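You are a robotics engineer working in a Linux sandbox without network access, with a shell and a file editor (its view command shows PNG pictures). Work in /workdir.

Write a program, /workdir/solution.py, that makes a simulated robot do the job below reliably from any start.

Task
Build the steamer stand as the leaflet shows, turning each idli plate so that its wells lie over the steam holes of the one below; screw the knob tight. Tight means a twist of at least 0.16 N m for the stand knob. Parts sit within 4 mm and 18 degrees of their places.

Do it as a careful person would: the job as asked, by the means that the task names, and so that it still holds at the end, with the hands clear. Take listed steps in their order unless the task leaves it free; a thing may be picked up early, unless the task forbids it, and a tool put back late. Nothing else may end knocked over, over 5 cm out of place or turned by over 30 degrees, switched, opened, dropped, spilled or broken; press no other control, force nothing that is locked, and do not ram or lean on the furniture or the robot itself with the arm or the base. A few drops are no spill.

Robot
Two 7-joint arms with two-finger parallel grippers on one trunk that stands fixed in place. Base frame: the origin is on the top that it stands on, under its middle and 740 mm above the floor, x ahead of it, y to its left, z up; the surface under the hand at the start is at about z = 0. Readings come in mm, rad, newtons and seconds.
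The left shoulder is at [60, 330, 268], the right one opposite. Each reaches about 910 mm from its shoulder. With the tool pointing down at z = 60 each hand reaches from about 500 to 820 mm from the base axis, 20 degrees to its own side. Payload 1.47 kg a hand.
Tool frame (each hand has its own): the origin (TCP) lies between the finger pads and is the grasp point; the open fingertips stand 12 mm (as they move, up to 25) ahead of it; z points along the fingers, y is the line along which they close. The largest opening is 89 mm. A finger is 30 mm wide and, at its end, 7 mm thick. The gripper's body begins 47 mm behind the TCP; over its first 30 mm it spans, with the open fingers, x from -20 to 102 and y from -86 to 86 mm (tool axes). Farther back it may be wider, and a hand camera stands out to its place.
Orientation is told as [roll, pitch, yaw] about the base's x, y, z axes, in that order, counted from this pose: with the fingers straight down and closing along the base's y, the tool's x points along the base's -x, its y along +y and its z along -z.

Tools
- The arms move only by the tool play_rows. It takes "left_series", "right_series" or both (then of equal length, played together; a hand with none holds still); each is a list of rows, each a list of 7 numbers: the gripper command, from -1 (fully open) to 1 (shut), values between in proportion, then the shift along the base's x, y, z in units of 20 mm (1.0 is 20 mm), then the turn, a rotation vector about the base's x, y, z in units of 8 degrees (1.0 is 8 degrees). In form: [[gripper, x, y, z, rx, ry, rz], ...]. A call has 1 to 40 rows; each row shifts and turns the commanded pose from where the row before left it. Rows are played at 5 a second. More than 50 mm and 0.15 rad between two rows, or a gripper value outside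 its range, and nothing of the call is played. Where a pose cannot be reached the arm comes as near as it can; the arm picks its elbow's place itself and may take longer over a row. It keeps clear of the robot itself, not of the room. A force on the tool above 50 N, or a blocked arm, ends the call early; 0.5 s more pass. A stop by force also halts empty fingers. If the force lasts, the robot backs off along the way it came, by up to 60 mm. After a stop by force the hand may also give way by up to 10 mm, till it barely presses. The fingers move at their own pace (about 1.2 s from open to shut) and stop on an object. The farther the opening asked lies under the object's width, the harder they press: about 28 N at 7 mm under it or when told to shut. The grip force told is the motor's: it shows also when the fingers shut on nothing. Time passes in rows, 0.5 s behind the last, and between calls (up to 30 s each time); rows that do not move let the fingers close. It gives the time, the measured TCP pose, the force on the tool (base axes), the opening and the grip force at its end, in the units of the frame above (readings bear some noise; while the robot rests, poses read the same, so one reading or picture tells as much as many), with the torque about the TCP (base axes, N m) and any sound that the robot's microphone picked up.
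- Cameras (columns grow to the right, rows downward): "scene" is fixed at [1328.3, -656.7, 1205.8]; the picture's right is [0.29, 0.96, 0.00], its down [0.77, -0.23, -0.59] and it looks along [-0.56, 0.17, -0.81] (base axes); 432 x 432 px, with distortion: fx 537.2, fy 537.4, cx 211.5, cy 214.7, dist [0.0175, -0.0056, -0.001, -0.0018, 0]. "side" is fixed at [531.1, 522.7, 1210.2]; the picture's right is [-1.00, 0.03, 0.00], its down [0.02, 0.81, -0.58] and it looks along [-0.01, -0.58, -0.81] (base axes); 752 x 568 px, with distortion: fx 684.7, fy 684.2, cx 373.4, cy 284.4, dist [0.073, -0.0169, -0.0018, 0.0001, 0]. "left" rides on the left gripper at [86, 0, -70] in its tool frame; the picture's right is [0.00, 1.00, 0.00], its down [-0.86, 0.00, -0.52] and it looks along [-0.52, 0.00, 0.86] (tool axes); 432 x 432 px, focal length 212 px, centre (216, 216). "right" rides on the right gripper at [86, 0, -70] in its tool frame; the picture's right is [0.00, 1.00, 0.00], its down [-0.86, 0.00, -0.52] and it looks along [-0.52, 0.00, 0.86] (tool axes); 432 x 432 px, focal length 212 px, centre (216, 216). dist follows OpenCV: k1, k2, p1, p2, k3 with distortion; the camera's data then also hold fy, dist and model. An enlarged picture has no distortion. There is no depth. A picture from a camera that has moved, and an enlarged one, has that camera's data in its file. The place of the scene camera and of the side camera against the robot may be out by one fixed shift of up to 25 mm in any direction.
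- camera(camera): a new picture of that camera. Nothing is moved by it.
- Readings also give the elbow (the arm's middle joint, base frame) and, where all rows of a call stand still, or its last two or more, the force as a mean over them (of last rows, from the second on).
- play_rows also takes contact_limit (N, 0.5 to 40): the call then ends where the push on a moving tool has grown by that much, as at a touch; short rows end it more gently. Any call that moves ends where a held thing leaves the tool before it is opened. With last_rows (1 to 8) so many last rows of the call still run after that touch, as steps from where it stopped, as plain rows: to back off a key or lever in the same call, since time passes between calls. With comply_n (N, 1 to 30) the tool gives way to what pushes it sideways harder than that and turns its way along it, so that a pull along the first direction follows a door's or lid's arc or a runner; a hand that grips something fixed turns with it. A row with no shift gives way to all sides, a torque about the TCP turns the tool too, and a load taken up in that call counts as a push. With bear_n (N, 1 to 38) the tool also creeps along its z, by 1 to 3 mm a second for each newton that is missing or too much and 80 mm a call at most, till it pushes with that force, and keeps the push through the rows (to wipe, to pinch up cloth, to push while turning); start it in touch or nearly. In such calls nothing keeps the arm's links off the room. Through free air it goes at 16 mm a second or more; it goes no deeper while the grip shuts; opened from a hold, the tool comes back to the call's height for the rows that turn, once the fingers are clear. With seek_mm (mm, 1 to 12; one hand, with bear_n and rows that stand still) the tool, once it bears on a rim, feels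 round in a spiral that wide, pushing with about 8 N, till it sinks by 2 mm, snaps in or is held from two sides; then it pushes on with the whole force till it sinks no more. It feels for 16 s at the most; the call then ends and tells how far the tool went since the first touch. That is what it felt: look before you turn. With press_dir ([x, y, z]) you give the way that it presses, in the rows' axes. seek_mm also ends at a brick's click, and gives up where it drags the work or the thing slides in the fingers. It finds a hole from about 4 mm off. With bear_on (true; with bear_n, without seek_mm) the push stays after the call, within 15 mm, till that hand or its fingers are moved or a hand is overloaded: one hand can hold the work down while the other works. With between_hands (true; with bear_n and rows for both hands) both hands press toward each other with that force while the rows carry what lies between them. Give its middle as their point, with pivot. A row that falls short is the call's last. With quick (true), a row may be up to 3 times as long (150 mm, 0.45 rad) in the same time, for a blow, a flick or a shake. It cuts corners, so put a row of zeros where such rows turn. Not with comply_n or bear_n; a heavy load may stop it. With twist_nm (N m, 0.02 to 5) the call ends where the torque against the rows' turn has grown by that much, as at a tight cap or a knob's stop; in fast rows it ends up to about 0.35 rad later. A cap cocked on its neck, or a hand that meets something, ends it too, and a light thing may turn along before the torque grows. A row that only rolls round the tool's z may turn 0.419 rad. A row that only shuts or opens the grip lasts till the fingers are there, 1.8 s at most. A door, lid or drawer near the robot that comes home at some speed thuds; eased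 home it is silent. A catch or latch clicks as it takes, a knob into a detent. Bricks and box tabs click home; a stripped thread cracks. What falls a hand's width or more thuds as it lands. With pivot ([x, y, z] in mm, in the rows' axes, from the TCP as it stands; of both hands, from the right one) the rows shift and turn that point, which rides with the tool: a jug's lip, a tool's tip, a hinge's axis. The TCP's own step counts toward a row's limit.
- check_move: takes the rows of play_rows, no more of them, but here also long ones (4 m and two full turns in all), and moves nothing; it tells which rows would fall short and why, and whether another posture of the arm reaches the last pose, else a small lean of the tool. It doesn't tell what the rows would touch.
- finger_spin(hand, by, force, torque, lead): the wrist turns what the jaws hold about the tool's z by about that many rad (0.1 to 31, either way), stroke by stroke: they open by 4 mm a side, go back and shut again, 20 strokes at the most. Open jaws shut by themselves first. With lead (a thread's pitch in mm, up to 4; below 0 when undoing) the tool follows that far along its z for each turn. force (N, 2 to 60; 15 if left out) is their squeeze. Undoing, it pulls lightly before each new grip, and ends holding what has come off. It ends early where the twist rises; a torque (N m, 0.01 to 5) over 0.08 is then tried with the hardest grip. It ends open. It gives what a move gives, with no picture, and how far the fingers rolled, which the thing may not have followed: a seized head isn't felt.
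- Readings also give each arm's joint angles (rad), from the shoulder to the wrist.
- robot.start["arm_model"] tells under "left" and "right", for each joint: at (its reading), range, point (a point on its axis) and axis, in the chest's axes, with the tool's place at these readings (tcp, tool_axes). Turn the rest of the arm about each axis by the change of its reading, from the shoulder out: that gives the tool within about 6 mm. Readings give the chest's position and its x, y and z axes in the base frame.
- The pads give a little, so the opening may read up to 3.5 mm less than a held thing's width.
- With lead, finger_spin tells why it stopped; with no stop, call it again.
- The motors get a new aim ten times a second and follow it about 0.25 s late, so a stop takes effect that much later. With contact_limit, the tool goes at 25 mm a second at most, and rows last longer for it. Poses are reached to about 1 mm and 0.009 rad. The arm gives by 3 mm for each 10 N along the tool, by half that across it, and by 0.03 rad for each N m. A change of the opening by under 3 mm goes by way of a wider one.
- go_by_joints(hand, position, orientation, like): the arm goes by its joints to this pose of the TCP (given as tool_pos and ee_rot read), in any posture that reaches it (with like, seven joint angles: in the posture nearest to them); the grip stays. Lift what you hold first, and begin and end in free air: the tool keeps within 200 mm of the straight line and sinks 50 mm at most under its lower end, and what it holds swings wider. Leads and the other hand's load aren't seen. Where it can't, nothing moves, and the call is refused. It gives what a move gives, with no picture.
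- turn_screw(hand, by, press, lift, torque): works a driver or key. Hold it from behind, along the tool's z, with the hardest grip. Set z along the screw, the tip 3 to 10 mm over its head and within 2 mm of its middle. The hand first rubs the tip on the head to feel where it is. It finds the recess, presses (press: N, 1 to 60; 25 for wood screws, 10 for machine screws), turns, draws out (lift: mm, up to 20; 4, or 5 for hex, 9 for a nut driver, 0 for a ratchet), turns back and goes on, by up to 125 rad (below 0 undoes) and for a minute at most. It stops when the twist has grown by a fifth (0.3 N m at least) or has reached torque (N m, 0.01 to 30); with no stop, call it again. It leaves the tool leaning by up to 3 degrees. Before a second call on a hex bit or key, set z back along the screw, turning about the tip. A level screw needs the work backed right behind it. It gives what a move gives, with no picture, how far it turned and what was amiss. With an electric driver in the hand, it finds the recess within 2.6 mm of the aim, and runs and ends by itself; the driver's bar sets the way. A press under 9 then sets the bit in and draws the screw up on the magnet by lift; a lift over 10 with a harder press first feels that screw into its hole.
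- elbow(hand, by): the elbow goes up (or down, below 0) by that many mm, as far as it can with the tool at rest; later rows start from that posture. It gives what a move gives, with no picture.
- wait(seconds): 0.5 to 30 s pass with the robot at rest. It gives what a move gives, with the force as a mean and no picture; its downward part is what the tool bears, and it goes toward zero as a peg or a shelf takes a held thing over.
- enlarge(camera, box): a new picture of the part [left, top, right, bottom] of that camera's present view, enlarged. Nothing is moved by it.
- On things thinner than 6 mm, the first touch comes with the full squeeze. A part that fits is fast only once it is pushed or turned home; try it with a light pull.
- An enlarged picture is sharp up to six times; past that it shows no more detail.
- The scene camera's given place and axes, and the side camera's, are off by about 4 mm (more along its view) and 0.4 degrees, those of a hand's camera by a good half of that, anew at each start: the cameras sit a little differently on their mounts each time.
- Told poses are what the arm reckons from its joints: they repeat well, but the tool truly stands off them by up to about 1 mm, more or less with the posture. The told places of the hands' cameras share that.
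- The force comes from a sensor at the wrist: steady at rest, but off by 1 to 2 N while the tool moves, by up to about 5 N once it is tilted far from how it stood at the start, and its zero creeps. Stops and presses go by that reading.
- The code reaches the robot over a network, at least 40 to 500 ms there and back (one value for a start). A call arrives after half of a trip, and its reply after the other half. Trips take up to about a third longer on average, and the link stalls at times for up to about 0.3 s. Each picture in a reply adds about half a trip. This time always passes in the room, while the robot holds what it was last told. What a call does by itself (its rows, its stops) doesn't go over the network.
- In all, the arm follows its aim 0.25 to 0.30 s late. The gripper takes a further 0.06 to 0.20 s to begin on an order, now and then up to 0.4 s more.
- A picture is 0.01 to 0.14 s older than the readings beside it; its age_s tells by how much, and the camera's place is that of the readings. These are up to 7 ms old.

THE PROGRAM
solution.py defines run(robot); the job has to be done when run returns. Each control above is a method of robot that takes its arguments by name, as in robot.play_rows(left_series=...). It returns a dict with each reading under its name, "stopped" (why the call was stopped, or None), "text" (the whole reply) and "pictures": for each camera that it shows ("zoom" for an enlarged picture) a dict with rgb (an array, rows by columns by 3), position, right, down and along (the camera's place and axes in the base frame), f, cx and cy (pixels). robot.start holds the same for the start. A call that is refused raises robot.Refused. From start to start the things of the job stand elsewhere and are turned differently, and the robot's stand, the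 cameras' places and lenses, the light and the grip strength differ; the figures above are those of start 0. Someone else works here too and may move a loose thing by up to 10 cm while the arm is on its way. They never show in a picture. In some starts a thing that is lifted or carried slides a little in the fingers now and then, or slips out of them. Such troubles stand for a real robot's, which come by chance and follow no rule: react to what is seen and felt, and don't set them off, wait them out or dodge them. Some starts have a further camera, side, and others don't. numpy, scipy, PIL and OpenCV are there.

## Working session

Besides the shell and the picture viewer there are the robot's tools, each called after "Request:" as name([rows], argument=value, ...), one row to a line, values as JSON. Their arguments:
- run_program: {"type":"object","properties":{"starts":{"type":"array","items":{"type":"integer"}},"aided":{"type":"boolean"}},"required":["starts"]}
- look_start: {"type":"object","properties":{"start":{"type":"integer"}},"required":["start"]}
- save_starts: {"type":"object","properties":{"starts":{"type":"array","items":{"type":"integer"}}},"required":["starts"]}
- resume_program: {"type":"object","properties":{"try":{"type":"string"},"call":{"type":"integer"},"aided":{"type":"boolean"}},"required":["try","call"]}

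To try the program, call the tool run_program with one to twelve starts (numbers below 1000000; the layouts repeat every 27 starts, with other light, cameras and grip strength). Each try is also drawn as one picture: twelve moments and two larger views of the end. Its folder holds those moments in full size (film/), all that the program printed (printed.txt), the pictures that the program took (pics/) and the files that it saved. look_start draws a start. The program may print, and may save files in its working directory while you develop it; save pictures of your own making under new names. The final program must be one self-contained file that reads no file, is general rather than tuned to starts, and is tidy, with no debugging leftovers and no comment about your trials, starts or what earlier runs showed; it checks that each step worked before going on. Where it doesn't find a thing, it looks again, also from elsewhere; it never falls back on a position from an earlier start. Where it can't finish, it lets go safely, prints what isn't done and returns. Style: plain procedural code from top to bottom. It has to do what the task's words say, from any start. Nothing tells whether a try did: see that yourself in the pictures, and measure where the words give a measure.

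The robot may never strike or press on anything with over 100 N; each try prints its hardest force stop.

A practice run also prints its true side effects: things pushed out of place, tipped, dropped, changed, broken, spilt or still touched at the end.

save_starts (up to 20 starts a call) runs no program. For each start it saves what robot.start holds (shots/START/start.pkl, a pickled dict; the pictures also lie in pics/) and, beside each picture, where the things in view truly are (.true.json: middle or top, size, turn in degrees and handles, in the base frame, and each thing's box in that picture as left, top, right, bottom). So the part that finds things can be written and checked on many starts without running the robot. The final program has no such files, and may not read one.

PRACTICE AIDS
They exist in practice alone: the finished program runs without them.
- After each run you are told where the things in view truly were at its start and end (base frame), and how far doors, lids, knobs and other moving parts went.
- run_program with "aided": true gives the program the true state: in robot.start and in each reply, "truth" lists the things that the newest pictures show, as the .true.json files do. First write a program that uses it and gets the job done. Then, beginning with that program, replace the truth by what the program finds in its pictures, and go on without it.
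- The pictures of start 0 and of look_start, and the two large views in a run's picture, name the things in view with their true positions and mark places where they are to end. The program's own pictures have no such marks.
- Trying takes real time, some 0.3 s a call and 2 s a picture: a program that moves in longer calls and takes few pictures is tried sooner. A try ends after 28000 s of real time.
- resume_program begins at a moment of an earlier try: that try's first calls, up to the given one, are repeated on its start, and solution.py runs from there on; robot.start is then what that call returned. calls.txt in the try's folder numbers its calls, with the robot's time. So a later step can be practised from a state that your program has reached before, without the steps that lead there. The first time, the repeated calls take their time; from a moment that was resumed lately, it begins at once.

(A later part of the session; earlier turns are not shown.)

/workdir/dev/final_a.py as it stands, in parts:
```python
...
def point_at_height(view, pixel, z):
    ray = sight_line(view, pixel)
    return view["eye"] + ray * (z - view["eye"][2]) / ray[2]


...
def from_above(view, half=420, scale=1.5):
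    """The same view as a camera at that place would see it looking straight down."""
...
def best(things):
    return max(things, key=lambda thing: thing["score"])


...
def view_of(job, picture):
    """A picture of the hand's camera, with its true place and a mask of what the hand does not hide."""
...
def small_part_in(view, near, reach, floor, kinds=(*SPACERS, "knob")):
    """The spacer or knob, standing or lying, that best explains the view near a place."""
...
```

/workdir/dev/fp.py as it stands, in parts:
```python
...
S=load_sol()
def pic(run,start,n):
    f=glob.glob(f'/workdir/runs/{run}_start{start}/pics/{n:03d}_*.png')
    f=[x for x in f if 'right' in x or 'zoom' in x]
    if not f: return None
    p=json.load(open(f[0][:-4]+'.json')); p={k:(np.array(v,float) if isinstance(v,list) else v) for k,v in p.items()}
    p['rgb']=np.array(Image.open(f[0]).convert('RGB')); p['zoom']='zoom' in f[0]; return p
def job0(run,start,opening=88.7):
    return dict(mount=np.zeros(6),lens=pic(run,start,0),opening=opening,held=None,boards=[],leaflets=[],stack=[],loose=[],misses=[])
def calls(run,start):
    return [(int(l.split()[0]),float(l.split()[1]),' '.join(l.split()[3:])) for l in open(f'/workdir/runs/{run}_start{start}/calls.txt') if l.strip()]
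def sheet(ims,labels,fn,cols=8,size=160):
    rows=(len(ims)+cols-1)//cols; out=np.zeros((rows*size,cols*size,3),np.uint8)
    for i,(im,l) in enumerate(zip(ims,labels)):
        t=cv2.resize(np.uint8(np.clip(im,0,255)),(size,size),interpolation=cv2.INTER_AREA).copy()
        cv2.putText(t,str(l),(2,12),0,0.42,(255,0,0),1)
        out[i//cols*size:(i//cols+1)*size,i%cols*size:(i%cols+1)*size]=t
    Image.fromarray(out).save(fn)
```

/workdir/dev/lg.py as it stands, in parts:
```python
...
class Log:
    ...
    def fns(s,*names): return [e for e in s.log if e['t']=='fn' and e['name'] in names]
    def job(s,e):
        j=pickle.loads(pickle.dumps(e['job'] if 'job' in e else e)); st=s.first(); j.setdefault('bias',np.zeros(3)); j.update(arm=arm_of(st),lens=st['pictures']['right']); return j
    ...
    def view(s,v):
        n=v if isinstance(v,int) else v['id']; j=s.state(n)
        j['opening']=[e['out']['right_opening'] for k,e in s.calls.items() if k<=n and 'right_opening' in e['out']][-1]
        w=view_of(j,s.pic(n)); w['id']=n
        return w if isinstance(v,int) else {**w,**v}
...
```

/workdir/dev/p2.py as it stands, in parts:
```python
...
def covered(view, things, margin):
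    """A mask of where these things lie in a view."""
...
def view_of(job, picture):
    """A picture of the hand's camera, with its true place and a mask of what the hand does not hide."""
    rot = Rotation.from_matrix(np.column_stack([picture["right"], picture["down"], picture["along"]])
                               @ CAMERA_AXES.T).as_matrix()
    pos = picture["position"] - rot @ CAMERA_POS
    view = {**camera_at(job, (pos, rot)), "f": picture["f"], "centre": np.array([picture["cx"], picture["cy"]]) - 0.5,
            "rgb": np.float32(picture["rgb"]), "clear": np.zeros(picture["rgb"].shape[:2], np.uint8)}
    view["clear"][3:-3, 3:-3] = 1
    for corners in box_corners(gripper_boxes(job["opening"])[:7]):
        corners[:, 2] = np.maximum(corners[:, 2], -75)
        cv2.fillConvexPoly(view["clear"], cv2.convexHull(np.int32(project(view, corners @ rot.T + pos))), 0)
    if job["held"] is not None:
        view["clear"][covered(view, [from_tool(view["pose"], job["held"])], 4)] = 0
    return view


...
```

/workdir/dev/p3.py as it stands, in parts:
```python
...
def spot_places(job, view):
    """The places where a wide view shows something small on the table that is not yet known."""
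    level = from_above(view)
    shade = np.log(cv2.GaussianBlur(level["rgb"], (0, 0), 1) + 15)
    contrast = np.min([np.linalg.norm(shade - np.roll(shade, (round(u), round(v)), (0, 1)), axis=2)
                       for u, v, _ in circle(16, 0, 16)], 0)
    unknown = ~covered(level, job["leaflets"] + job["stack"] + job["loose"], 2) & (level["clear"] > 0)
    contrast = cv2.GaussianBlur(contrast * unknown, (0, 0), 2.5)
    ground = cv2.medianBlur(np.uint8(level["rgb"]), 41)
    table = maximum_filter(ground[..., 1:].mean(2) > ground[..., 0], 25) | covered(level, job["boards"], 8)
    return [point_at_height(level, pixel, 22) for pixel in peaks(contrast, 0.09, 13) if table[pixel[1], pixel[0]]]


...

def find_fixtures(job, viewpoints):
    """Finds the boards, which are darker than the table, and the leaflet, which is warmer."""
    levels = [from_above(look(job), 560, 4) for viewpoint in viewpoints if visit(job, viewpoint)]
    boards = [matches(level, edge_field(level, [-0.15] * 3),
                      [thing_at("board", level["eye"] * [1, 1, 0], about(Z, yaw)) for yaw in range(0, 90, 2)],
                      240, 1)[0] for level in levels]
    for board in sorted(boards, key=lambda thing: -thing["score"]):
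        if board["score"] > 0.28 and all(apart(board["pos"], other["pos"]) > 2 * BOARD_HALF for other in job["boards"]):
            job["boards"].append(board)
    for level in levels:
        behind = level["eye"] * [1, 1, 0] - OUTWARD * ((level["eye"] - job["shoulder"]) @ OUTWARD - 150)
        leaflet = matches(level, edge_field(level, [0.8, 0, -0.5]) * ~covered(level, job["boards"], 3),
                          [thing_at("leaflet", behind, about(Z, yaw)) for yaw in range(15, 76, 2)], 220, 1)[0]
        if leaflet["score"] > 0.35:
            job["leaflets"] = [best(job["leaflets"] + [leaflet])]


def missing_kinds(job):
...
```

View /workdir/runs/024_start189/film.png

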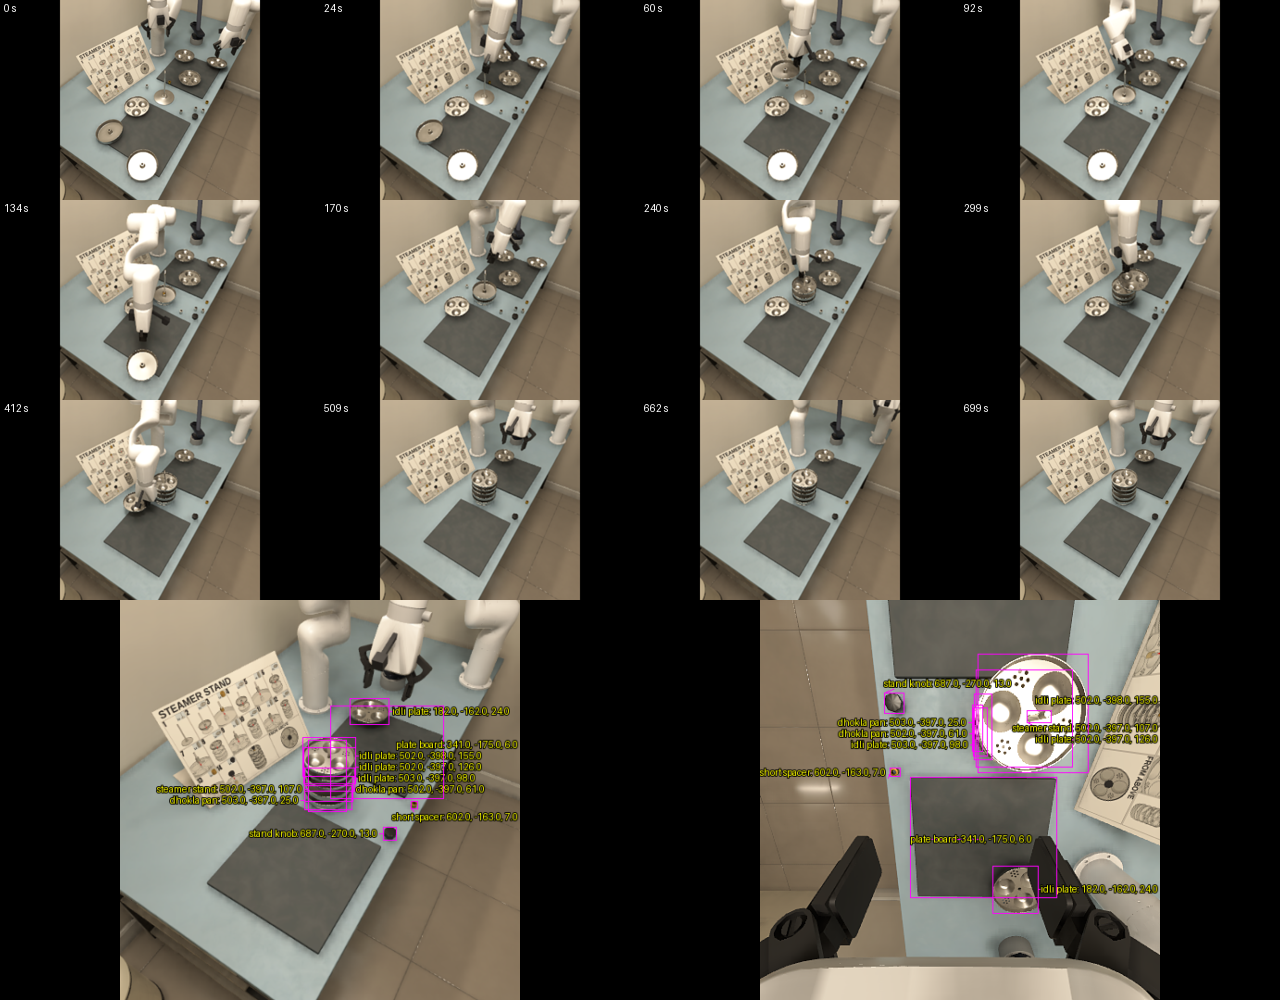

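```bash
cd /workdir/dev && cat > t44.py <<'EOF'
from fp import *
run,start=sys.argv[1],int(sys.argv[2]); job=job0(run,start); T=np.array(eval(sys.argv[3]),float)
N=max(int(os.path.basename(f).split('_')[0]) for f in glob.glob(f'/workdir/runs/{run}_start{start}/pics/*.png'))
for n in range(N+1):
    p=pic(run,start,n)
    if p is None: continue
    v=S.view_of(job,p)
    if np.linalg.norm(v['pose'][0][:2]-T)<30 and v['pose'][0][2]<200: print(n,'zoom' if p['zoom'] else 'wide',v['pose'][0].round())
EOF
python t44.py 024 189 "(660,-213)"; ls ../runs/024_start189/pics | sed 's/^[0-9]*_//' | sort | uniq -c
```

```text
272 zoom [ 661. -201.  137.]
      1 left.json
      1 left.png
     89 right.json
     89 right.png
      1 scene.json
      1 scene.png
      1 side.json
      1 side.png
    439 zoom.json
    439 zoom.png
```

```bash
cd /workdir/dev && cat > t45.py <<'EOF'
from fp import *
run,start=sys.argv[1],int(sys.argv[2]); job=job0(run,start); ims=[];ls=[]
for n in range(int(sys.argv[3]),int(sys.argv[4])):
    p=pic(run,start,n)
    if p is None: continue
    v=S.view_of(job,p); print(n,'z' if p['zoom'] else 'W',v['pose'][0].round(),v['pose'][1][:,2].round(2),end=' | '); ims.append(p['rgb']);ls.append(n)
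sheet(ims,ls,'/tmp/s45.png',6,200)
EOF
python t45.py 024 189 266 305
```

```text
268 z [ 506. -370.  295.] [-0.05 -0.31 -0.95] | 269 z [ 506. -370.  295.] [-0.05 -0.31 -0.95] | 272 z [ 661. -201.  137.] [-0.11 -0.39 -0.91] | 281 W [ 505. -263.  351.] [ 0.17 -0.17 -0.97] | 282 z [ 505. -264.  351.] [ 0.17 -0.17 -0.97] | 283 z [ 505. -264.  351.] [ 0.17 -0.17 -0.97] | 285 W [ 505. -264.  351.] [ 0.17 -0.17 -0.97] | 286 z [ 505. -264.  351.] [ 0.17 -0.17 -0.97] | 287 z [ 505. -264.  351.] [ 0.17 -0.17 -0.97] | 288 z [ 505. -264.  351.] [ 0.17 -0.17 -0.97] | 289 z [ 505. -264.  351.] [ 0.17 -0.17 -0.97] | 290 z [ 505. -264.  351.] [ 0.17 -0.17 -0.97] | 291 z [ 505. -264.  351.] [ 0.17 -0.17 -0.97] | 292 z [ 505. -264.  351.] [ 0.17 -0.17 -0.97] | 293 z [ 505. -264.  351.] [ 0.17 -0.17 -0.97] | 294 z [ 505. -264.  351.] [ 0.17 -0.17 -0.97] | 295 z [ 505. -264.  351.] [ 0.17 -0.17 -0.97] | 296 z [ 505. -264.  351.] [ 0.17 -0.17 -0.97] | 298 W [311. -70. 354.] [ 0.15 -0.15 -0.98] | 299 z [312. -71. 353.] [ 0.15 -0.15 -0.98] | 300 z [312. -71. 353.] [ 0.15 -0.15 -0.98] | 301 z [312. -71. 353.] [ 0.15 -0.15 -0.98] | 302 z [312. -71. 353.] [ 0.15 -0.15 -0.98] | 304 W [ 707. -465.  342.] [ 0.29 -0.29 -0.91] | 
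```

View /tmp/s45.png

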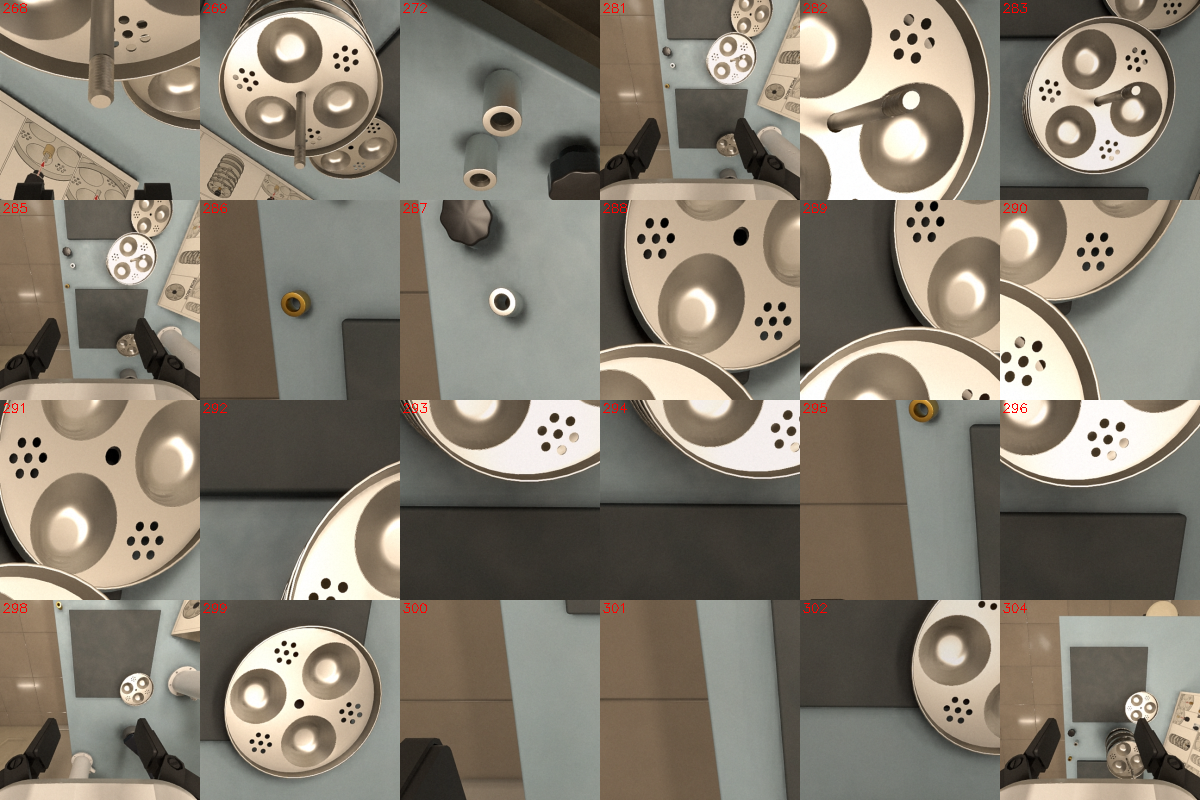

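```bash
cd /workdir/dev && python - <<'EOF'
from fp import *
C=calls('024',189)
ids=sorted(int(os.path.basename(f).split('_')[0]) for f in glob.glob('/workdir/runs/024_start189/pics/*.png'))
ids=[i for i in ids if i>0]; pc=[c for c in C if c[2].split()[0] in('camera','enlarge')]
print(len(ids),len(pc)); k=pc[ids.index(272)][0]
for c in C[k-3:k+12]: print(c)
EOF
cat t36.py; cat rs.py res.py | head -60
```

```text
527 527
(235, 321.9, 'play_rows')
(236, 323.6, 'go_by_joints')
(237, 323.7, 'enlarge')
(238, 325.6, 'play_rows')
(239, 328.0, 'play_rows')
(240, 329.4, 'play_rows')
(241, 331.0, 'play_rows')
(242, 331.7, 'play_rows')
(243, 333.7, 'play_rows')
(244, 336.7, 'go_by_joints')
(245, 336.8, 'camera')
(246, 336.9, 'enlarge')
(247, 337.0, 'enlarge')
(248, 338.2, 'go_by_joints')
(249, 338.3, 'camera')
from lg import *
import collections
f1=lambda v:'('+','.join(f'{x:.0f}' for x in v)+')'
N=collections.Counter()
for run in map(int,sys.argv[1:]):
  for L in logs(run):
    takes=L.fns('take')
    for i,e in enumerate(takes):
        g=e['args'][1]; t=g['thing']; lean=round(np.degrees(np.arccos(min(1,-g['pose'][1][2,2]))))
        end=min([x['n'] for x in L.fns('let_go','take') if x['n']>e['n']]+[max(L.calls)])
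        ops=[(n,L.calls[n]['out']) for n in range(e['n']+3,end+1) if 'right_opening' in L.calls[n]['out']]
        N[t['kind'],lean//10*10]+=1
        z=[(n,o) for n,o in ops if o['right_opening']<1]
        if not z and e['out']: continue
        nx=[x for x in L.fns('fetch') if x['n']>e['n']]
        new=[u for u in nx[0]['job']['loose'] if u['kind']==t['kind'] and all(apart(u['pos'],w['pos'])>6 for w in e['job']['loose'] if apart(w['pos'],t['pos'])>3)] if nx else []
        what='blocked' if not z else 'EMPTY' if z[0][0]==e['n']+3 else f"LOST at +{z[0][0]-e['n']-3} {L.calls[z[0][0]]['name'][:4]}"
        print(run,L.name,e['n'],t['kind'],f1(middle(t)),'lean',lean,'hold',f1(middle(to_tool(g['pose'],t))),what,'-> found',[(round(float(apart(u['pos'],t['pos']))),round(tilt_of(u))) for u in new])
print(sorted(N.items()))

def run(robot):
    import pickle,base64,zlib
    job=pickle.loads(zlib.decompress(base64.b64decode(b'eJztWHlYE9cWDxAWRXmC4oIURdAHKGCrtlIJdwTrxgOBWgtukJBAAiEJmQSBokEBWZqnVsYlKta94F7FisAwoyCoiCK4vGoVFwRZBIEqVCq8yWSGTyhgfN/3/uud78tw7jnDPb/f+Z2ZOxPP3JZtwSDHWsROqR8hlotkiHK0SB4hiXEKDBZLeU4RcqFMwJZK2TGIcliglBcsFsEyqTxYhqQjSn0yElEairiakHTEk5GEeOhwkGTED7Hz1PE0SEL4+kp9rixGwlNfohsyG0lN0Xj1lDquiLe39+JuYpA/ngwZwkn1mO7iVSOsVFSB7zdmvmvPfQIy5h/fMPJtO5jkZ25cemglMGYd/N5rngDUvHz7bnjCdAwhLlMyQ6UCCbIAy56U6JNmCimZfJ6Qi3grDThitpQLI6sQOzVMZrhAxCVyJ2cRpZ5EDCN8Jt9QnTl/CJ23HmGYpnqMRfQetm3yhqHAndm2j6JX4/9JcfmnyC8NJVfUk4pl/V3rqbeRvHrhtYBbplOm1oBKw6Jn+MhaLCPBf9m4RVfRCo0NrlN+a3aDIoh7Ei0qB0Uju4tZlrGxq71aLqDd5GgG5Gr6sLoiCF9XaQAHs4VsKcEn36Q3o3yzv/LpYZSAfBlwekYdQDYSUXKCBP54viX/k4FRP4mdUxLGSYJsfzd7+vkhBW5g09zhoB9OoubbDoZYYPY80rLpOXBGbVVXvWoxC8NWP+/huaijxgZiym/yYMH2yIYTLJew1ALh3d0sbofXligXFG1/DzF/Kt+RP93DqOHZJpX9aDp9ntJIyGOHCHkydUlJMEpDagYZDFR+eQMP4coguwkFbsvurcXdu08ZLnTmsD4MKnX+8HGb9OvA9QM56IHWZ9i3G7bWSX2y0SsaG6RQ/ucT0yccs7nMSh0m9LFoOYQWZrSME/9WjHb0A6q6Pkn6KuUlBYqt1BeKxTCPQETUWcYODqfkSoBT24RiB4NmbpSXva9cAYXoZ/+5IgfGLQKNjEdY/oJ9GJqm/V8BxqDjw371ShplER3FFg2a7Q+i18XDihWQdeG5JAyDcavI3MSismnQh7NttDqeWU0QuQIPqTq38bTblIJ/RAXUy8AX45lXuftGgk5e7s6xhP/XFaVLZgo3YdedeLbFdTJsJsTd7yXcBHLGTnJ/19W7EGar7fK2Lqx9vzkIyvli6eBqqtp09Ib1PQX02r7c3vRHGH9ss2b4mX3uWoCgKfv0YPEjB6/IOd7do1ZwdoWzgk5Jxzx4G5lH+690ur4NnJrFovwoZaPvU06DSNjD+DbtSE2vDg8ftBnuvOLCFxWQIGHeaFEhjBu1L7/6tHuhFul/UdPeohbz8imzmlS2wzFulZkrx9QRXGO8CeUsMgEPTn+9eBfhvzB+nJNoaiKmkErDfuqahmX5SR6KpyYCndH6brv6NEOKb+PYSQd6pa9kCsWi0EFLYPl4deTKKgW0lNOSUV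sM4/HygnNnWH4fUQJm4L3Olfdg1sWLSzfk781EH05rUds9FH9/2f7p2yIcTReRfpZjGWmz+ivBL8l3HLkze+uIKeAKBYNi8J20KjCiVAFdE4dnjsmEcf4069ZL+/y1wHB/8r6thkUN4A03vD33RhX2nUvHncrQZGyetWjIsptV4OcRlWg04Xfe4stycnADNeMajYPuJQAm8+RNndpo7MWnkltRferQNStg5I2c6l4yyhgs/TOq9cnuTxXQJSC2VubBODui9k/z4QEfUYJf6784lG4sZXWpPjP50vgs+q3zErXdU4LSSFtcpDyLtiWQftbCZNLutwR76j7nvDvfuwtODpb+udr7eMo1BeRZ52vy1VEYX2seU2Z1PFCL9BMrVgV3czaDlJvfODR1NWNH0o7Ll7+TYYxcrs1h4g7zQ+Sc+Iq4zaDydLZN1PMEzNjZId7CJBHUfPnkU/8gGfYGObpufR/2DQ06bLpv1WrPfjG30K+gUgHt8QgY97QExtf8WqKf7xj0Eexv29bRWFzvy1Jd3TdhdSuGHpmR1ETYPezLlTUnZLevoFl5pJ/VtIW0+2W/2sXOJN6xVnv2dXb4LYpAFVBTwPZn4y/C+LN4S3/f8GAt0kftz0tOMhsBJO/YXF//CLuzTo+532o+FrtbkKqqfwR8b5e1fUf4F6933P2JUTw2y8s5bEhdJJh/y23zm/xY4BMknof1Yd/cq+3xGu4L7dl/YiIWKosUkM2P2zzvZsP4hKjO+rentEmfZm9Ew0OV0Hkpa/sZ69OxeqmonV6L2u5h38LraJ1PRA7aISP9rDHepN0v+75M/4tJPh+hfZQ9b4fwggIqNI7lrDsF40MsLjl5/h6iRfor6p5aMoamA69zdqEiQvvKzlu2txkxIMXOyxQhtO/vUt1lbJQOQj2q07qrl2Lm5x2CJhp9DQxbD5YgY2PAv6Hc2ff6sO9zyVc+vaI3+3GDpe+XsN99W6EC0rNKr1WdhXHF3jv6ClboR7CfYYrvdl82FoXlrvsLs5PR0VFxaruH3eLEJfcPl29Ht0aRflacxu6X/app+hMFtX1u/uEiMeejtm3sQyssv7ERaIEh5LVOzu8EhRWjAkLOPwoDuzOz8vfkr2VRNkb7FxQchPfiB1Ho+G9m7nPXoVaeM6Oi0YMsnX4wyIMOTLx7tqZnm20QIYBhnnqTTWxFBwaReczJcczcaAhZelMShHtA/jsqVFbWizUgBoGwQ9DpkViYC47hL6vNK5uxrPlxts7ewUC+PT+ptaIZm3pjfTbnUi6Wp7u6BC+KBSMC+cee7InB7N07fnxQysdmRk3hlnU3k3tcHltpRGzZ5EIuTzrIy5ymct5QiHrsleGkiUsgzeujRLP/HgRq2XX1UEDkOR/GybNrxAeh1sPla8e7qRvl8fGhp0pBUPv9yJioWVhQyYWVf5wsBf8aUfHK1K0ZLJlpWGlRJADsNOvDXhwfMDL8SkJkOh806x5JeE1DVRqEiQUiWX8vrYaaPGe3VnhxRvhfAI2+OVZJDT9je4omnpbyf8YiajuzWioY0J/ErxcnCCt8bbdy86UWkDo36Hn5JEOc5MFQLOGJBMTWawG0cJgaYJlSjy2NUL9pKXXZ/b3vqpedTiz76Iprq6HeLeAW4585q6wKDMVu39yddhdruzJhmGv7G5AzJ/z8Kn4xSBA5C5R324B1vRsjy8tIQ7+BUBAh6B+Vp+5GcgFJYd7KojUHDHHqDNlufcEbVdqFZQtPOJst7wZ9/Zp6vwCc/XdnNkcbQX39pYvT/cpfdmBbT6rizg7/q1+TmGRAuskCE4llDiSsgeZ3qYgRwIdmqMfXUo2QhPGaeXsRROosW4qTNpsSnHADpDZV1jLNfEvcgPPk+WqiZv191PyTKEro7GieNnD6DuJ5NWf9jc6b5VhZq5nd4sdNPS+FdbpfsTwlD4FqyOu1qwxw0DnfL2uudSMIFZd+ErbrJ/Du6AGPrcnNoCjLt3WpyWVsMtjyErJoAvrrvuo+anMBi3R5KKkruY3B3ufWjFflguhNpo1Zlc3AYxu3rexzByAWV1s4ZM0A9XVJN54S9tBoi4fdVD8o9WTBkgF6nsAylqaCLgFpDwmnqJCJxcIBv+BMT+l5WGDsz76Zrk6BOvfYNDWOHpYN6tToedqmr9dISbZGAA8gJaYnM1mdsXu83l+Ix+i/eulowLdyb7z/+f95xNMFH9PwR3mIvaTv/4+nhAHuLHLek6fyxal4jBYMHbgzIxedfNlV6/woIWG0sMrjg3eemC3DaYHRcZQAseXHxyvT9vtCVDxGC7Nn/TuTqz55EQxpi5sSbI+AHXxWfVZw7zucFjIdSAkds2rLmqIKXwJR8RjdAHScefG7URmRYm3XZ1CN0dMoViFwKvMSB6Ibho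6jGgrr4t1mntiZAFHxgG40Gk/0KcEWj4MirdenGhCjG/J8fEJo8rU4nG5MOo5qXIw3ruDu6e4FEBXf09B03M7DjM3dqxO0XT+eavSexi8HJYzbe2UQfQOgA6kbBGYcGhsZey0RouIx+sZBx82vXBwTd7bsA1+zGAzya5aSKeSJYPK5pxNCPA3DUtW3jl1K3eBowgrXRBJWzHuWnjSUo95DeDL+Pv4+/j7+XwdPLnf6L4gyidI='))); job["robot"]=robot; _ST["n"]=478; _ST["job"]=job
    def tr():
        T=robot.camera(camera="scene")["truth"]
        return ' '.join(f"{t['name'][-5:]} {t.get('turn',t.get('yaw'))} z{t['centre'][2]}" for t in T if t['name'] in('stand knob','steamer stand') or (t['name']=='idli plate' and t['centre'][2]>175))
    print([t for t in robot.camera(camera="scene")["truth"] if 'knob' in t['name']])
    idle = robot.wait(seconds=0.5)["right_ft_torque"][2]
    grip_knob(job); z0=job['pose'][0][2]; j0=job['joints'][6]
    for k in range(16):
        r=wind(job,4,1.5,bear_n=8)
        print('%.1f° dz%.1f'%(np.degrees(job['joints'][6]-j0),z0-job['pose'][0][2]),r['right_force'],'T%.2f'%(r['right_ft_torque'][2]-idle),job['opening'],r['right_grasp_force'],tr())
    set_opening(job,KNOB_OPENING); print(tr()); rise(job,60)
# res.py RUN START CALL [body.py]: writes rs.py, a run() that goes on from the job state logged at that call
from lg import *
import base64,zlib
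L=logs(int(sys.argv[1]),[int(sys.argv[2])])[0]; n=int(sys.argv[3]); j=L.job([e for e in L.log if 'job' in e and e['n']==n][0]); j['lens']={**{k:j['lens'][k] for k in('f','cx','cy')},'rgb':[0]*432}
body=open(sys.argv[4]).read() if sys.argv[4:] else '''    for kind in ORDER[len(job["stack"]):]:
        if not add_part(job, kind):
            return print("not done", kind)
'''
open('rs.py','w').write(f'''
def run(robot):
    import pickle,base64,zlib
    job=pickle.loads(zlib.decompress(base64.b64decode({base64.b64encode(zlib.compress(pickle.dumps(j)))!r}))); job["robot"]=robot; _ST["n"]={n}; _ST["job"]=job
'''+body)
```

```bash
cd /workdir/dev && python - <<'EOF'
def sub(fn, pairs):
    s = open(fn).read()
    for a, b in pairs:
        assert s.count(a) == 1, (fn, a, s.count(a))
        s = s.replace(a, b)
    open(fn, 'w').write(s)
sub('p2.py', [("""            "rgb": np.float32(picture["rgb"]), "clear": np.zeros(picture["rgb"].shape[:2], np.uint8)}
""","""            "rgb": np.float32(picture["rgb"] * job["gains"]), "clear": np.zeros(picture["rgb"].shape[:2], np.uint8)}
""")])
sub('p3.py', [("""def find_fixtures(job, viewpoints):
""",'''def balance_colours(job, views):
    """Takes the colour cast out of all later views, going by the boards, which are grey."""
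    colours = [colour for view in views for colour in view["rgb"][view["clear"] * covered(view, job["boards"], 0) > 0]]
    if colours:
        grey = np.percentile(colours, 30, axis=0) + 1
        job["gains"] *= grey.mean() / grey


def find_fixtures(job, viewpoints):
'''),
("""            job["leaflets"] = [best(job["leaflets"] + [leaflet])]
""","""            job["leaflets"] = [best(job["leaflets"] + [leaflet])]
    balance_colours(job, levels)
"""),
("""    table = maximum_filter(ground[..., 1:].mean(2) > ground[..., 0], 25) | covered(level, job["boards"], 8)
""","""    # The table is cooler in colour than the floor round it.
    table = maximum_filter(1.03 * ground[..., 1:].mean(2) > ground[..., 0], 25) | covered(level, job["boards"], 8)
"""),
("""cv2.medianBlur(np.uint8(level["rgb"]), 41)""","""cv2.medianBlur(cv2.convertScaleAbs(level["rgb"], alpha=0.8), 41)""")])
sub('p4.py', [(""""mount": np.zeros(6), "bias": np.zeros(3), "grip\"""",""""mount": np.zeros(6), "gains": np.ones(3), "bias": np.zeros(3), "grip\"""")])
sub('fp.py', [("dict(mount=np.zeros(6),","dict(mount=np.zeros(6),gains=np.ones(3),shoulder=np.array([60,-330,268.]),")])
EOF
grep -n "uint8\|\"rgb\"" p?.py | cut -c1-150; cat lg.py; cat > ../solution.py <<'EOF'
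def run(robot):
    print(robot.start["stopped"], robot.start["right_opening"], robot.start["right_tool_pos"])
    print(robot.start["text"][:400])
EOF
```

```text
p1.py:118:    level["rgb"] = cv2.warpPerspective(view["rgb"], warp, (size, size), borderMode=cv2.BORDER_REPLICATE)
p1.py:129:    smooth = cv2.GaussianBlur(view["rgb"], (0, 0), 1.5)
p1.py:184:    smooth = cv2.GaussianBlur(view["rgb"], (0, 0), 0.8)
p2.py:343:            "rgb": np.float32(picture["rgb"] * job["gains"]), "clear": np.zeros(picture["rgb"].shape[:2], np.uint8)}
p2.py:358:        camera, size = camera_at(job, job["pose"]), len(job["lens"]["rgb"])
p3.py:35:    ring, reach = thing_at(kind, [*view["eye"][:2], z]), len(level["rgb"]) // 2
p3.py:43:    shade = np.log(cv2.GaussianBlur(level["rgb"], (0, 0), 1) + 15)
p3.py:48:    ground = cv2.medianBlur(cv2.convertScaleAbs(level["rgb"], alpha=0.8), 41)
p3.py:69:    colours = view["rgb"][covered(view, [thing], 0) & (view["clear"] > 0)]
p3.py:99:    colours = [colour for view in views for colour in view["rgb"][view["clear"] * covered(view, job["boards"], 0) > 0]]
from tv import *
import glob,os
exec(open('p2.py').read()+open('p3.py').read()+(open('p4.py').read() if os.path.exists('p4.py') else ''))
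class Log:
    def __init__(s,d):
        s.dir=d; s.name=d.split('start')[-1]; o=pickle.load(open(d+'/log.pkl','rb')); s.log,s.start,s.end=o['log'],o['start'],o['job']
        s.calls={e['n']:e for e in s.log if e['t']=='call'}
    def fns(s,*names): return [e for e in s.log if e['t']=='fn' and e['name'] in names]
    def job(s,e):
        j=pickle.loads(pickle.dumps(e['job'] if 'job' in e else e)); st=s.first(); j.setdefault('bias',np.zeros(3)); j.update(arm=arm_of(st),lens=st['pictures']['right']); return j
    def first(s):
        if not hasattr(s,'_f'): s._f=s.start if min(s.calls)==1 else next(l.start for l in (Log(d) for d in sorted(glob.glob('../runs/*_start'+s.name)) if os.path.exists(d+'/log.pkl')) if min(l.calls)==1)
        return s._f
    def state(s,n): return s.job([e for e in s.log if 'job' in e and e['n']<=n][-1])
    def pic(s,n):
        p=dict(s.calls[n]['pic']); p['rgb']=cv2.imdecode(p['png'],1); return p
    def view(s,v):
        n=v if isinstance(v,int) else v['id']; j=s.state(n)
        j['opening']=[e['out']['right_opening'] for k,e in s.calls.items() if k<=n and 'right_opening' in e['out']][-1]
        w=view_of(j,s.pic(n)); w['id']=n
        return w if isinstance(v,int) else {**w,**v}
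    def truth(s,n=None):
        T={}
        for k,e in s.calls.items():
            if n is None or k==n:
                for t in e['out'].get('truth') or []: T[(t['name'],tuple(np.round(np.array(t['centre'])/8)))]=t
        return [dict(t,kind=KN[t['name']],c=np.array(t['centre'],float)) for t in T.values() if t['name'] in KN]
def logs(run,only=None): return [Log(d) for d in sorted(glob.glob(f'../runs/{run:03d}_start*'),key=lambda d:int(d.split('start')[-1])) if os.path.exists(d+'/log.pkl') and (not only or int(d.split('start')[-1]) in only)]
def label(im,t): cv2.putText(im,t,(2,11),0,.38,(255,255,0)); return im
def tilt_of(t): return float(np.degrees(np.arccos(np.clip(t['rot'][2,2],-1,1))))
```

Request:
resume_program(try="024_start189", call=242)

```text
start 189: the program ran to its end; ended at 332 s after 0 calls; force stops 0; side effects: idli long0 on the floor; picture: runs/025_start189/film.png
truly, at the start (base frame, mm): steamer stand middle [501.0, -395.0, 107.0], turned 130.0 degrees; dhokla pan middle [883.0, -596.0, 23.0], turned 131.0 degrees; short spacer middle [602.0, -163.0, 7.0], turned 45.0 degrees; dhokla pan middle [676.0, -725.0, 23.0], turned -152.0 degrees; long spacer middle [660.0, -213.0, 13.0], turned -104.0 degrees; idli plate middle [554.0, -567.0, 24.0], turned -134.0 degrees; long spacer middle [638.0, -334.0, 13.0], turned -113.0 degrees; idli plate middle [408.0, -203.0, 24.0], turned 44.0 degrees; long spacer middle [638.0, -247.0, 13.0], turned -55.0 degrees; idli plate middle [182.0, -162.0, 24.0], turned 35.0 degrees; long spacer middle [404.0, -480.0, 13.0], turned 58.0 degrees; idli plate middle [303.0, 31.0, 22.0], turned 27.0 degrees; short spacer middle [406.0, -335.0, 19.0], turned 121.0 degrees; stand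 knob middle [687.0, -270.0, 13.0], turned 162.0 degrees; plate board middle [341.0, -175.0, 6.0], turned 135.0 degrees; steamer stand leaflet middle [283.0, -619.0, 133.0], turned 123.0 degrees
truly, at the end (base frame, mm): steamer stand middle [502.0, -397.0, 107.0], turned 130.0 degrees; dhokla pan middle [502.0, -397.0, 61.0], turned 130.0 degrees; short spacer middle [602.0, -163.0, 7.0], turned 45.0 degrees; dhokla pan middle [503.0, -397.0, 25.0], turned -152.0 degrees; long spacer middle [424.0, -196.0, -702.0], turned 161.0 degrees; idli plate middle [554.0, -567.0, 24.0], turned -134.0 degrees; long spacer middle [502.0, -397.0, 114.0], turned -120.0 degrees; idli plate middle [502.0, -397.0, 126.0], turned 94.0 degrees; long spacer middle [638.0, -247.0, 13.0], turned -55.0 degrees; idli plate middle [182.0, -162.0, 24.0], turned 35.0 degrees; long spacer middle [502.0, -397.0, 85.0], turned 21.0 degrees; idli plate middle [503.0, -397.0, 98.0], turned 30.0 degrees; stand knob middle [687.0, -270.0, 13.0], turned 162.0 degrees; plate board middle [341.0, -175.0, 6.0], turned 135.0 degrees; pan board middle [718.0, -534.0, 6.0], turned 135.0 degrees
stopped in row 1 (right hand): the held thing left the tool; the commanded pose is now the measured one 0.0 [660.8, -202.2, 75.8]
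clock: 331.7
left_tool_pos: [380.0, 379.6, 340.1]
left_ee_rot: [0.0, 0.003, 0.597]
left_force: [-0.1, -0.2, -0.3]
left_ft_torque: [0.03, -0.01, 0.01]
left_opening: 88.8
left_grasp_force: 0.1
left_joint angles: [0.182, -0.543, -0.248, 2.203, -0.126, 1.471, -2.562]
left_elbow: [-44.1, 362.1, 544.9]
right_tool_pos: [660.8, -202.2, 75.8]
right_ee_rot: [-0.003, -0.419, -1.831]
right_force: [-0.2, -0.2,
```

```bash
cd /workdir/dev && sed -i "s/j.setdefault('bias',np.zeros(3));/j.setdefault('bias',np.zeros(3)); j.setdefault('gains',np.ones(3));/" lg.py && cat > t46.py <<'EOF'
# colour balance on all saved tries: table mask and brass margins
from fp import *
import re
from multiprocessing import Pool
def one(d):
    run,start=re.search(r'(\d+)_start(\d+)',d).groups()
    job=job0(run,start)
    P=[(n,p) for n in range(1,420) if (p:=pic(run,start,n))]
    W=[p for n,p in P if not p['zoom']]
    it=iter(W[:3]); S.visit=lambda j,v:True; S.look=lambda j:S.view_of(j,next(it))
    S.find_fixtures(job,S.VIEWPOINTS)
    v=S.view_of(job,W[3]); lv=S.from_above(v)
    g=cv2.medianBlur(cv2.convertScaleAbs(lv['rgb'],alpha=0.8),41); tab=1.03*g[...,1:].mean(2)>g[...,0]
    im=lv['rgb']*np.where(tab,1,0.35)[...,None]
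    out=[]
    first=[n for n,p in P if not p['zoom']][4]
    for n,p in P:
        if n<first or not p['zoom'] or n>first+60 or abs(p['position'][2]-440)>5: continue
        v=S.view_of(job,p); pl=S.point_at_height(v,np.array(p['rgb'].shape[:2])/2,22)
        if p['f']<900: continue
        old=S.is_brass; S.is_brass=lambda v,t:t['kind']=='short'; u=S.small_part_in(v,pl,14,6); S.is_brass=old
        if u['score']<0.58: continue
        c=v['rgb'][S.covered(v,[u],0)&(v['clear']>0)]
        ys=[np.percentile((c[:,:2].mean(1)-c[:,2])/(c.max(1)+40),85) for c in (c/job['gains'],c)]
        out.append((start,n,u['kind'],round(u['score'],2),*np.round(ys,2)))
    return start,job['gains'],len(job['boards']),len(job['leaflets']),im,out
D=[d for d in sorted(glob.glob('/workdir/runs/0[12][0-9]_start*')) if int(d.split('/')[-1][:3]) in(19,20,21,23,24)]
with Pool(os.cpu_count()) as p: R=p.map(one,D)
R.sort(key=lambda r:r[1][0]); print([(r[0],r[1].round(2).tolist()) for r in R[:3]+R[-3:]], {(r[2],r[3]) for r in R})
sheet([r[4] for r in R[:8]+R[-8:]],[r[0] for r in R[:8]+R[-8:]],'/tmp/s46.png',8,160)
O=[o for r in R for o in r[5]]
for k in('long','short','knob'):
    a=np.array([o[4:] for o in O if o[2]==k]); print(k,len(a),'raw',np.percentile(a[:,0],[0,2,50,98,100]),'balanced',np.percentile(a[:,1],[0,2,50,98,100]))
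print([o for o in O if 0.13<o[5]<0.3])
EOF
nproc; OMP_NUM_THREADS=1 timeout 570 python t46.py
```

```text
2
[('198', [0.9, 0.99, 1.13]), ('189', [0.93, 0.98, 1.11]), ('194', [0.93, 0.98, 1.11]), ('135', [1.08, 0.97, 0.96]), ('185', [1.09, 0.96, 0.95]), ('129', [1.11, 0.97, 0.94])] {(2, 1)}
long 99 raw [-0.02    0.02    0.1     0.3752  0.5   ] balanced [0.02   0.02   0.06   0.3452 0.48  ]
short 223 raw [-0.03   -0.0056  0.13    0.5     0.51  ] balanced [-0.01  0.01  0.06  0.48  0.48]
knob 48 raw [-0.04   -0.0212  0.085   0.13    0.13  ] balanced [0.03 0.03 0.04 0.07 0.07]
[('194', 53, 'short', np.float64(0.72), np.float64(0.27), np.float64(0.19)), ('179', 35, 'short', np.float64(0.71), np.float64(0.32), np.float64(0.28)), ('167', 37, 'short', np.float64(0.63), np.float64(0.31), np.float64(0.25)), ('173', 38, 'short', np.float64(0.64), np.float64(0.32), np.float64(0.27)), ('174', 32, 'short', np.float64(0.65), np.float64(0.33), np.float64(0.29))]
```

```bash
cd /workdir/dev && cp final_a.py ../solution.py && timeout 550 python t36.py 19 20 21 23 2>&1 | grep -v EMPTY | cut -c1-260
```

```text
20 137 129 long (432,-351,13) lean 40 hold (6,-0,22) LOST at +1 play -> found [(3, 0)]
20 152 68 pan (723,-719,24) lean 8 hold (0,66,30) LOST at +2 play -> found [(4, 0)]
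20 154 327 idli (151,-148,21) lean 4 hold (-0,66,40) LOST at +15 play -> found []
23 162 200 idli (407,-203,26) lean 0 hold (-0,68,27) LOST at +1 play -> found [(3, 0)]
23 164 196 idli (628,-444,26) lean 0 hold (0,68,27) LOST at +2 play -> found [(30, 1)]
23 164 267 long (586,-128,13) lean 32 hold (-0,0,24) LOST at +2 play -> found [(11, 90)]
23 164 411 long (735,-391,25) lean 0 hold (0,-0,22) LOST at +1 play -> found [(13, 0)]
23 168 140 short (517,-131,19) lean 40 hold (12,-0,23) LOST at +1 play -> found []
23 168 497 idli (181,-149,25) lean 0 hold (0,68,27) LOST at +4 go_b -> found [(78, 1)]
23 174 75 pan (723,-683,23) lean 8 hold (0,66,30) LOST at +2 play -> found [(4, 0)]
23 174 124 pan (725,-687,23) lean 8 hold (-0,66,30) LOST at +1 play -> found [(1, 0)]
23 188 307 idli (223,-159,26) lean 0 hold (0,68,27) LOST at +4 go_b -> found [(223, 1)]
[(('idli', 0), 155), (('idli', 10), 14), (('knob', 0), 37), (('knob', 10), 4), (('knob', 20), 1), (('knob', 30), 2), (('long', 0), 30), (('long', 10), 15), (('long', 20), 36), (('long', 30), 45), (('long', 40), 40), (('long', 50), 1), (('pan', 0), 44), (('pan'
```

View /tmp/s46.png

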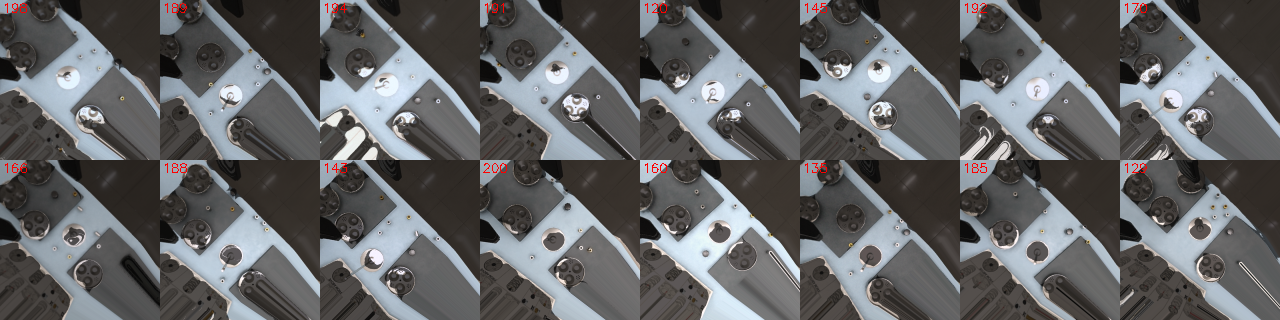

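```bash
cd /workdir && cat > solution.py <<'EOF'
def run(robot):
    s = robot.start
    print(s["clock"], s["stopped"], s["right_opening"], s["right_grasp_force"], s["right_tool_pos"], s["right_force"])
    for k in range(10):
        r = robot.camera(camera="right")
        print(r.get("clock"), r.get("right_opening"), [t["centre"] for t in r["truth"] if t["name"] == "long spacer" and abs(t["centre"][0] - 502) > 5 and abs(t["centre"][1] + 247) > 2])
    r = robot.wait(seconds=0.5)
    print(r["clock"], r["right_opening"], r["text"][-150:])
EOF
```

```text
(no output)
```

Request:
resume_program(try="024_start189", call=241, aided=true)

```text
start 189: the program ran to its end; ended at 333 s after 11 calls; force stops 0; side effects: idli long0 on the floor; picture: runs/026_start189/film.png
truly, at the start (base frame, mm): steamer stand middle [501.0, -395.0, 107.0], turned 130.0 degrees; dhokla pan middle [883.0, -596.0, 23.0], turned 131.0 degrees; short spacer middle [602.0, -163.0, 7.0], turned 45.0 degrees; dhokla pan middle [676.0, -725.0, 23.0], turned -152.0 degrees; long spacer middle [660.0, -213.0, 13.0], turned -104.0 degrees; idli plate middle [554.0, -567.0, 24.0], turned -134.0 degrees; long spacer middle [638.0, -334.0, 13.0], turned -113.0 degrees; idli plate middle [408.0, -203.0, 24.0], turned 44.0 degrees; long spacer middle [638.0, -247.0, 13.0], turned -55.0 degrees; idli plate middle [182.0, -162.0, 24.0], turned 35.0 degrees; long spacer middle [404.0, -480.0, 13.0], turned 58.0 degrees; idli plate middle [303.0, 31.0, 22.0], turned 27.0 degrees; short spacer middle [406.0, -335.0, 19.0], turned 121.0 degrees; stand knob middle [687.0, -270.0, 13.0], turned 162.0 degrees; plate board middle [341.0, -175.0, 6.0], turned 135.0 degrees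; steamer stand leaflet middle [283.0, -619.0, 133.0], turned 123.0 degrees
truly, at the end (base frame, mm): steamer stand middle [502.0, -397.0, 107.0], turned 130.0 degrees; dhokla pan middle [502.0, -397.0, 61.0], turned 130.0 degrees; short spacer middle [602.0, -163.0, 7.0], turned 45.0 degrees; dhokla pan middle [503.0, -397.0, 25.0], turned -152.0 degrees; long spacer middle [412.0, -208.0, -732.0], turned -51.0 degrees; idli plate middle [554.0, -567.0, 24.0], turned -134.0 degrees; long spacer middle [502.0, -397.0, 114.0], turned -120.0 degrees; idli plate middle [502.0, -397.0, 126.0], turned 94.0 degrees; long spacer middle [638.0, -247.0, 13.0], turned -55.0 degrees; idli plate middle [182.0, -162.0, 24.0], turned 35.0 degrees; long spacer middle [502.0, -397.0, 85.0], turned 21.0 degrees; idli plate middle [503.0, -397.0, 98.0], turned 30.0 degrees; stand knob middle [687.0, -270.0, 13.0], turned 162.0 degrees; plate board middle [341.0, -175.0, 6.0], turned 135.0 degrees; pan board middle [718.0, -534.0, 6.0], turned 135.0 degrees
331.0 None 0.0 13.8 [662.1, -201.9, 78.0] [0.0, -0.2, 0.0]
None None [[735.0, -223.0, -138.0]]
None None [[758.0, -224.0, -387.0]]
None None [[778.0, -226.0, -716.0]]
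None None [[692.0, -214.0, -633.0]]
None None [[603.0, -203.0, -634.0]]
None None [[512.0, -192.0, -710.0]]
None None [[470.0, -194.0, -662.0]]
None None [[419.0, -196.0, -712.0]]
None None [[398.0, -199.0, -687.0]]
None None [[382.0, -199.0, -719.0]]
333.1 0.0 1.332, -0.841]
right_elbow: [302.0, -246.8, 420.0]
chest position: [-0.2, -0.0, 268.1]
chest axes: [[1.0, 0.0, 0.0], [0.0, 1.0, 0.0], [0.0, 0.0, 1.0]]
```

```bash
cd /workdir/dev && cp final_a.py ../solution.py && cat > t47.py <<'EOF'
from lg import *
import lg
from multiprocessing import Pool
def one(d):
    L=Log(d); e=L.fns('find_fixtures')[0]; job=L.job(e); job['boards']=L.fns('find_stand')[0]['job']['boards']
    ns=[n for n in range(e['n']+1,e['end']+1) if 'pic' in L.calls[n] and L.calls[n]['name']=='camera']
    balance_colours(job,[from_above(L.view(n),560,4) for n in ns]); out=[]
    for e in L.fns('small_part_in'):
        t=e['out']
        if t['score']<(0.4 if len(e['args'])>4 else 0.6): continue
        v=L.view(e['args'][0]); c=v['rgb'][covered(v,[t],0)&(v['clear']>0)]*job['gains']
        out.append((L.name,e['n'],t['kind'],len(e['args'])>4,round(float(np.percentile((c[:,:2].mean(1)-c[:,2])/(c.max(1)+40),85)),2)))
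    return out
D=[d for r in (19,20,21,23) for d in sorted(glob.glob(f'../runs/0{r}_start*'))]
with Pool(2) as p: O=sum(p.map(one,D),[])
for k in('long','short','knob'):
  for close in(False,True):
    a=np.array([o[4] for o in O if o[2]==k and o[3]==close]); print(k,close,len(a),np.percentile(a,[0,2,50,90,98,100]))
print([o for o in O if 0.11<o[4]<0.3])
EOF
OMP_NUM_THREADS=1 timeout 570 python t47.py
```

```text
long False 188 [-0.01 -0.    0.05  0.07  0.11  0.12]
long True 168 [0.04 0.04 0.08 0.1  0.12 0.14]
short False 109 [0.27 0.29 0.46 0.47 0.48 0.48]
short True 85 [0.39 0.43 0.47 0.49 0.49 0.5 ]
knob False 65 [0.02 0.03 0.04 0.05 0.05 0.05]
knob True 43 [0.03 0.03 0.05 0.06 0.07 0.07]
[('137', 42, 'long', False, 0.12), ('137', 154, 'long', False, 0.12), ('137', 273, 'long', True, 0.14), ('167', 399, 'long', True, 0.12), ('172', 327, 'long', True, 0.12), ('173', 33, 'short', False, 0.27), ('164', 42, 'long', False, 0.12), ('164', 359, 'long', True, 0.13), ('174', 27, 'short', False, 0.29), ('174', 89, 'short', False, 0.29), ('174', 302, 'long', True, 0.12), ('179', 30, 'short', False, 0.28)]
```

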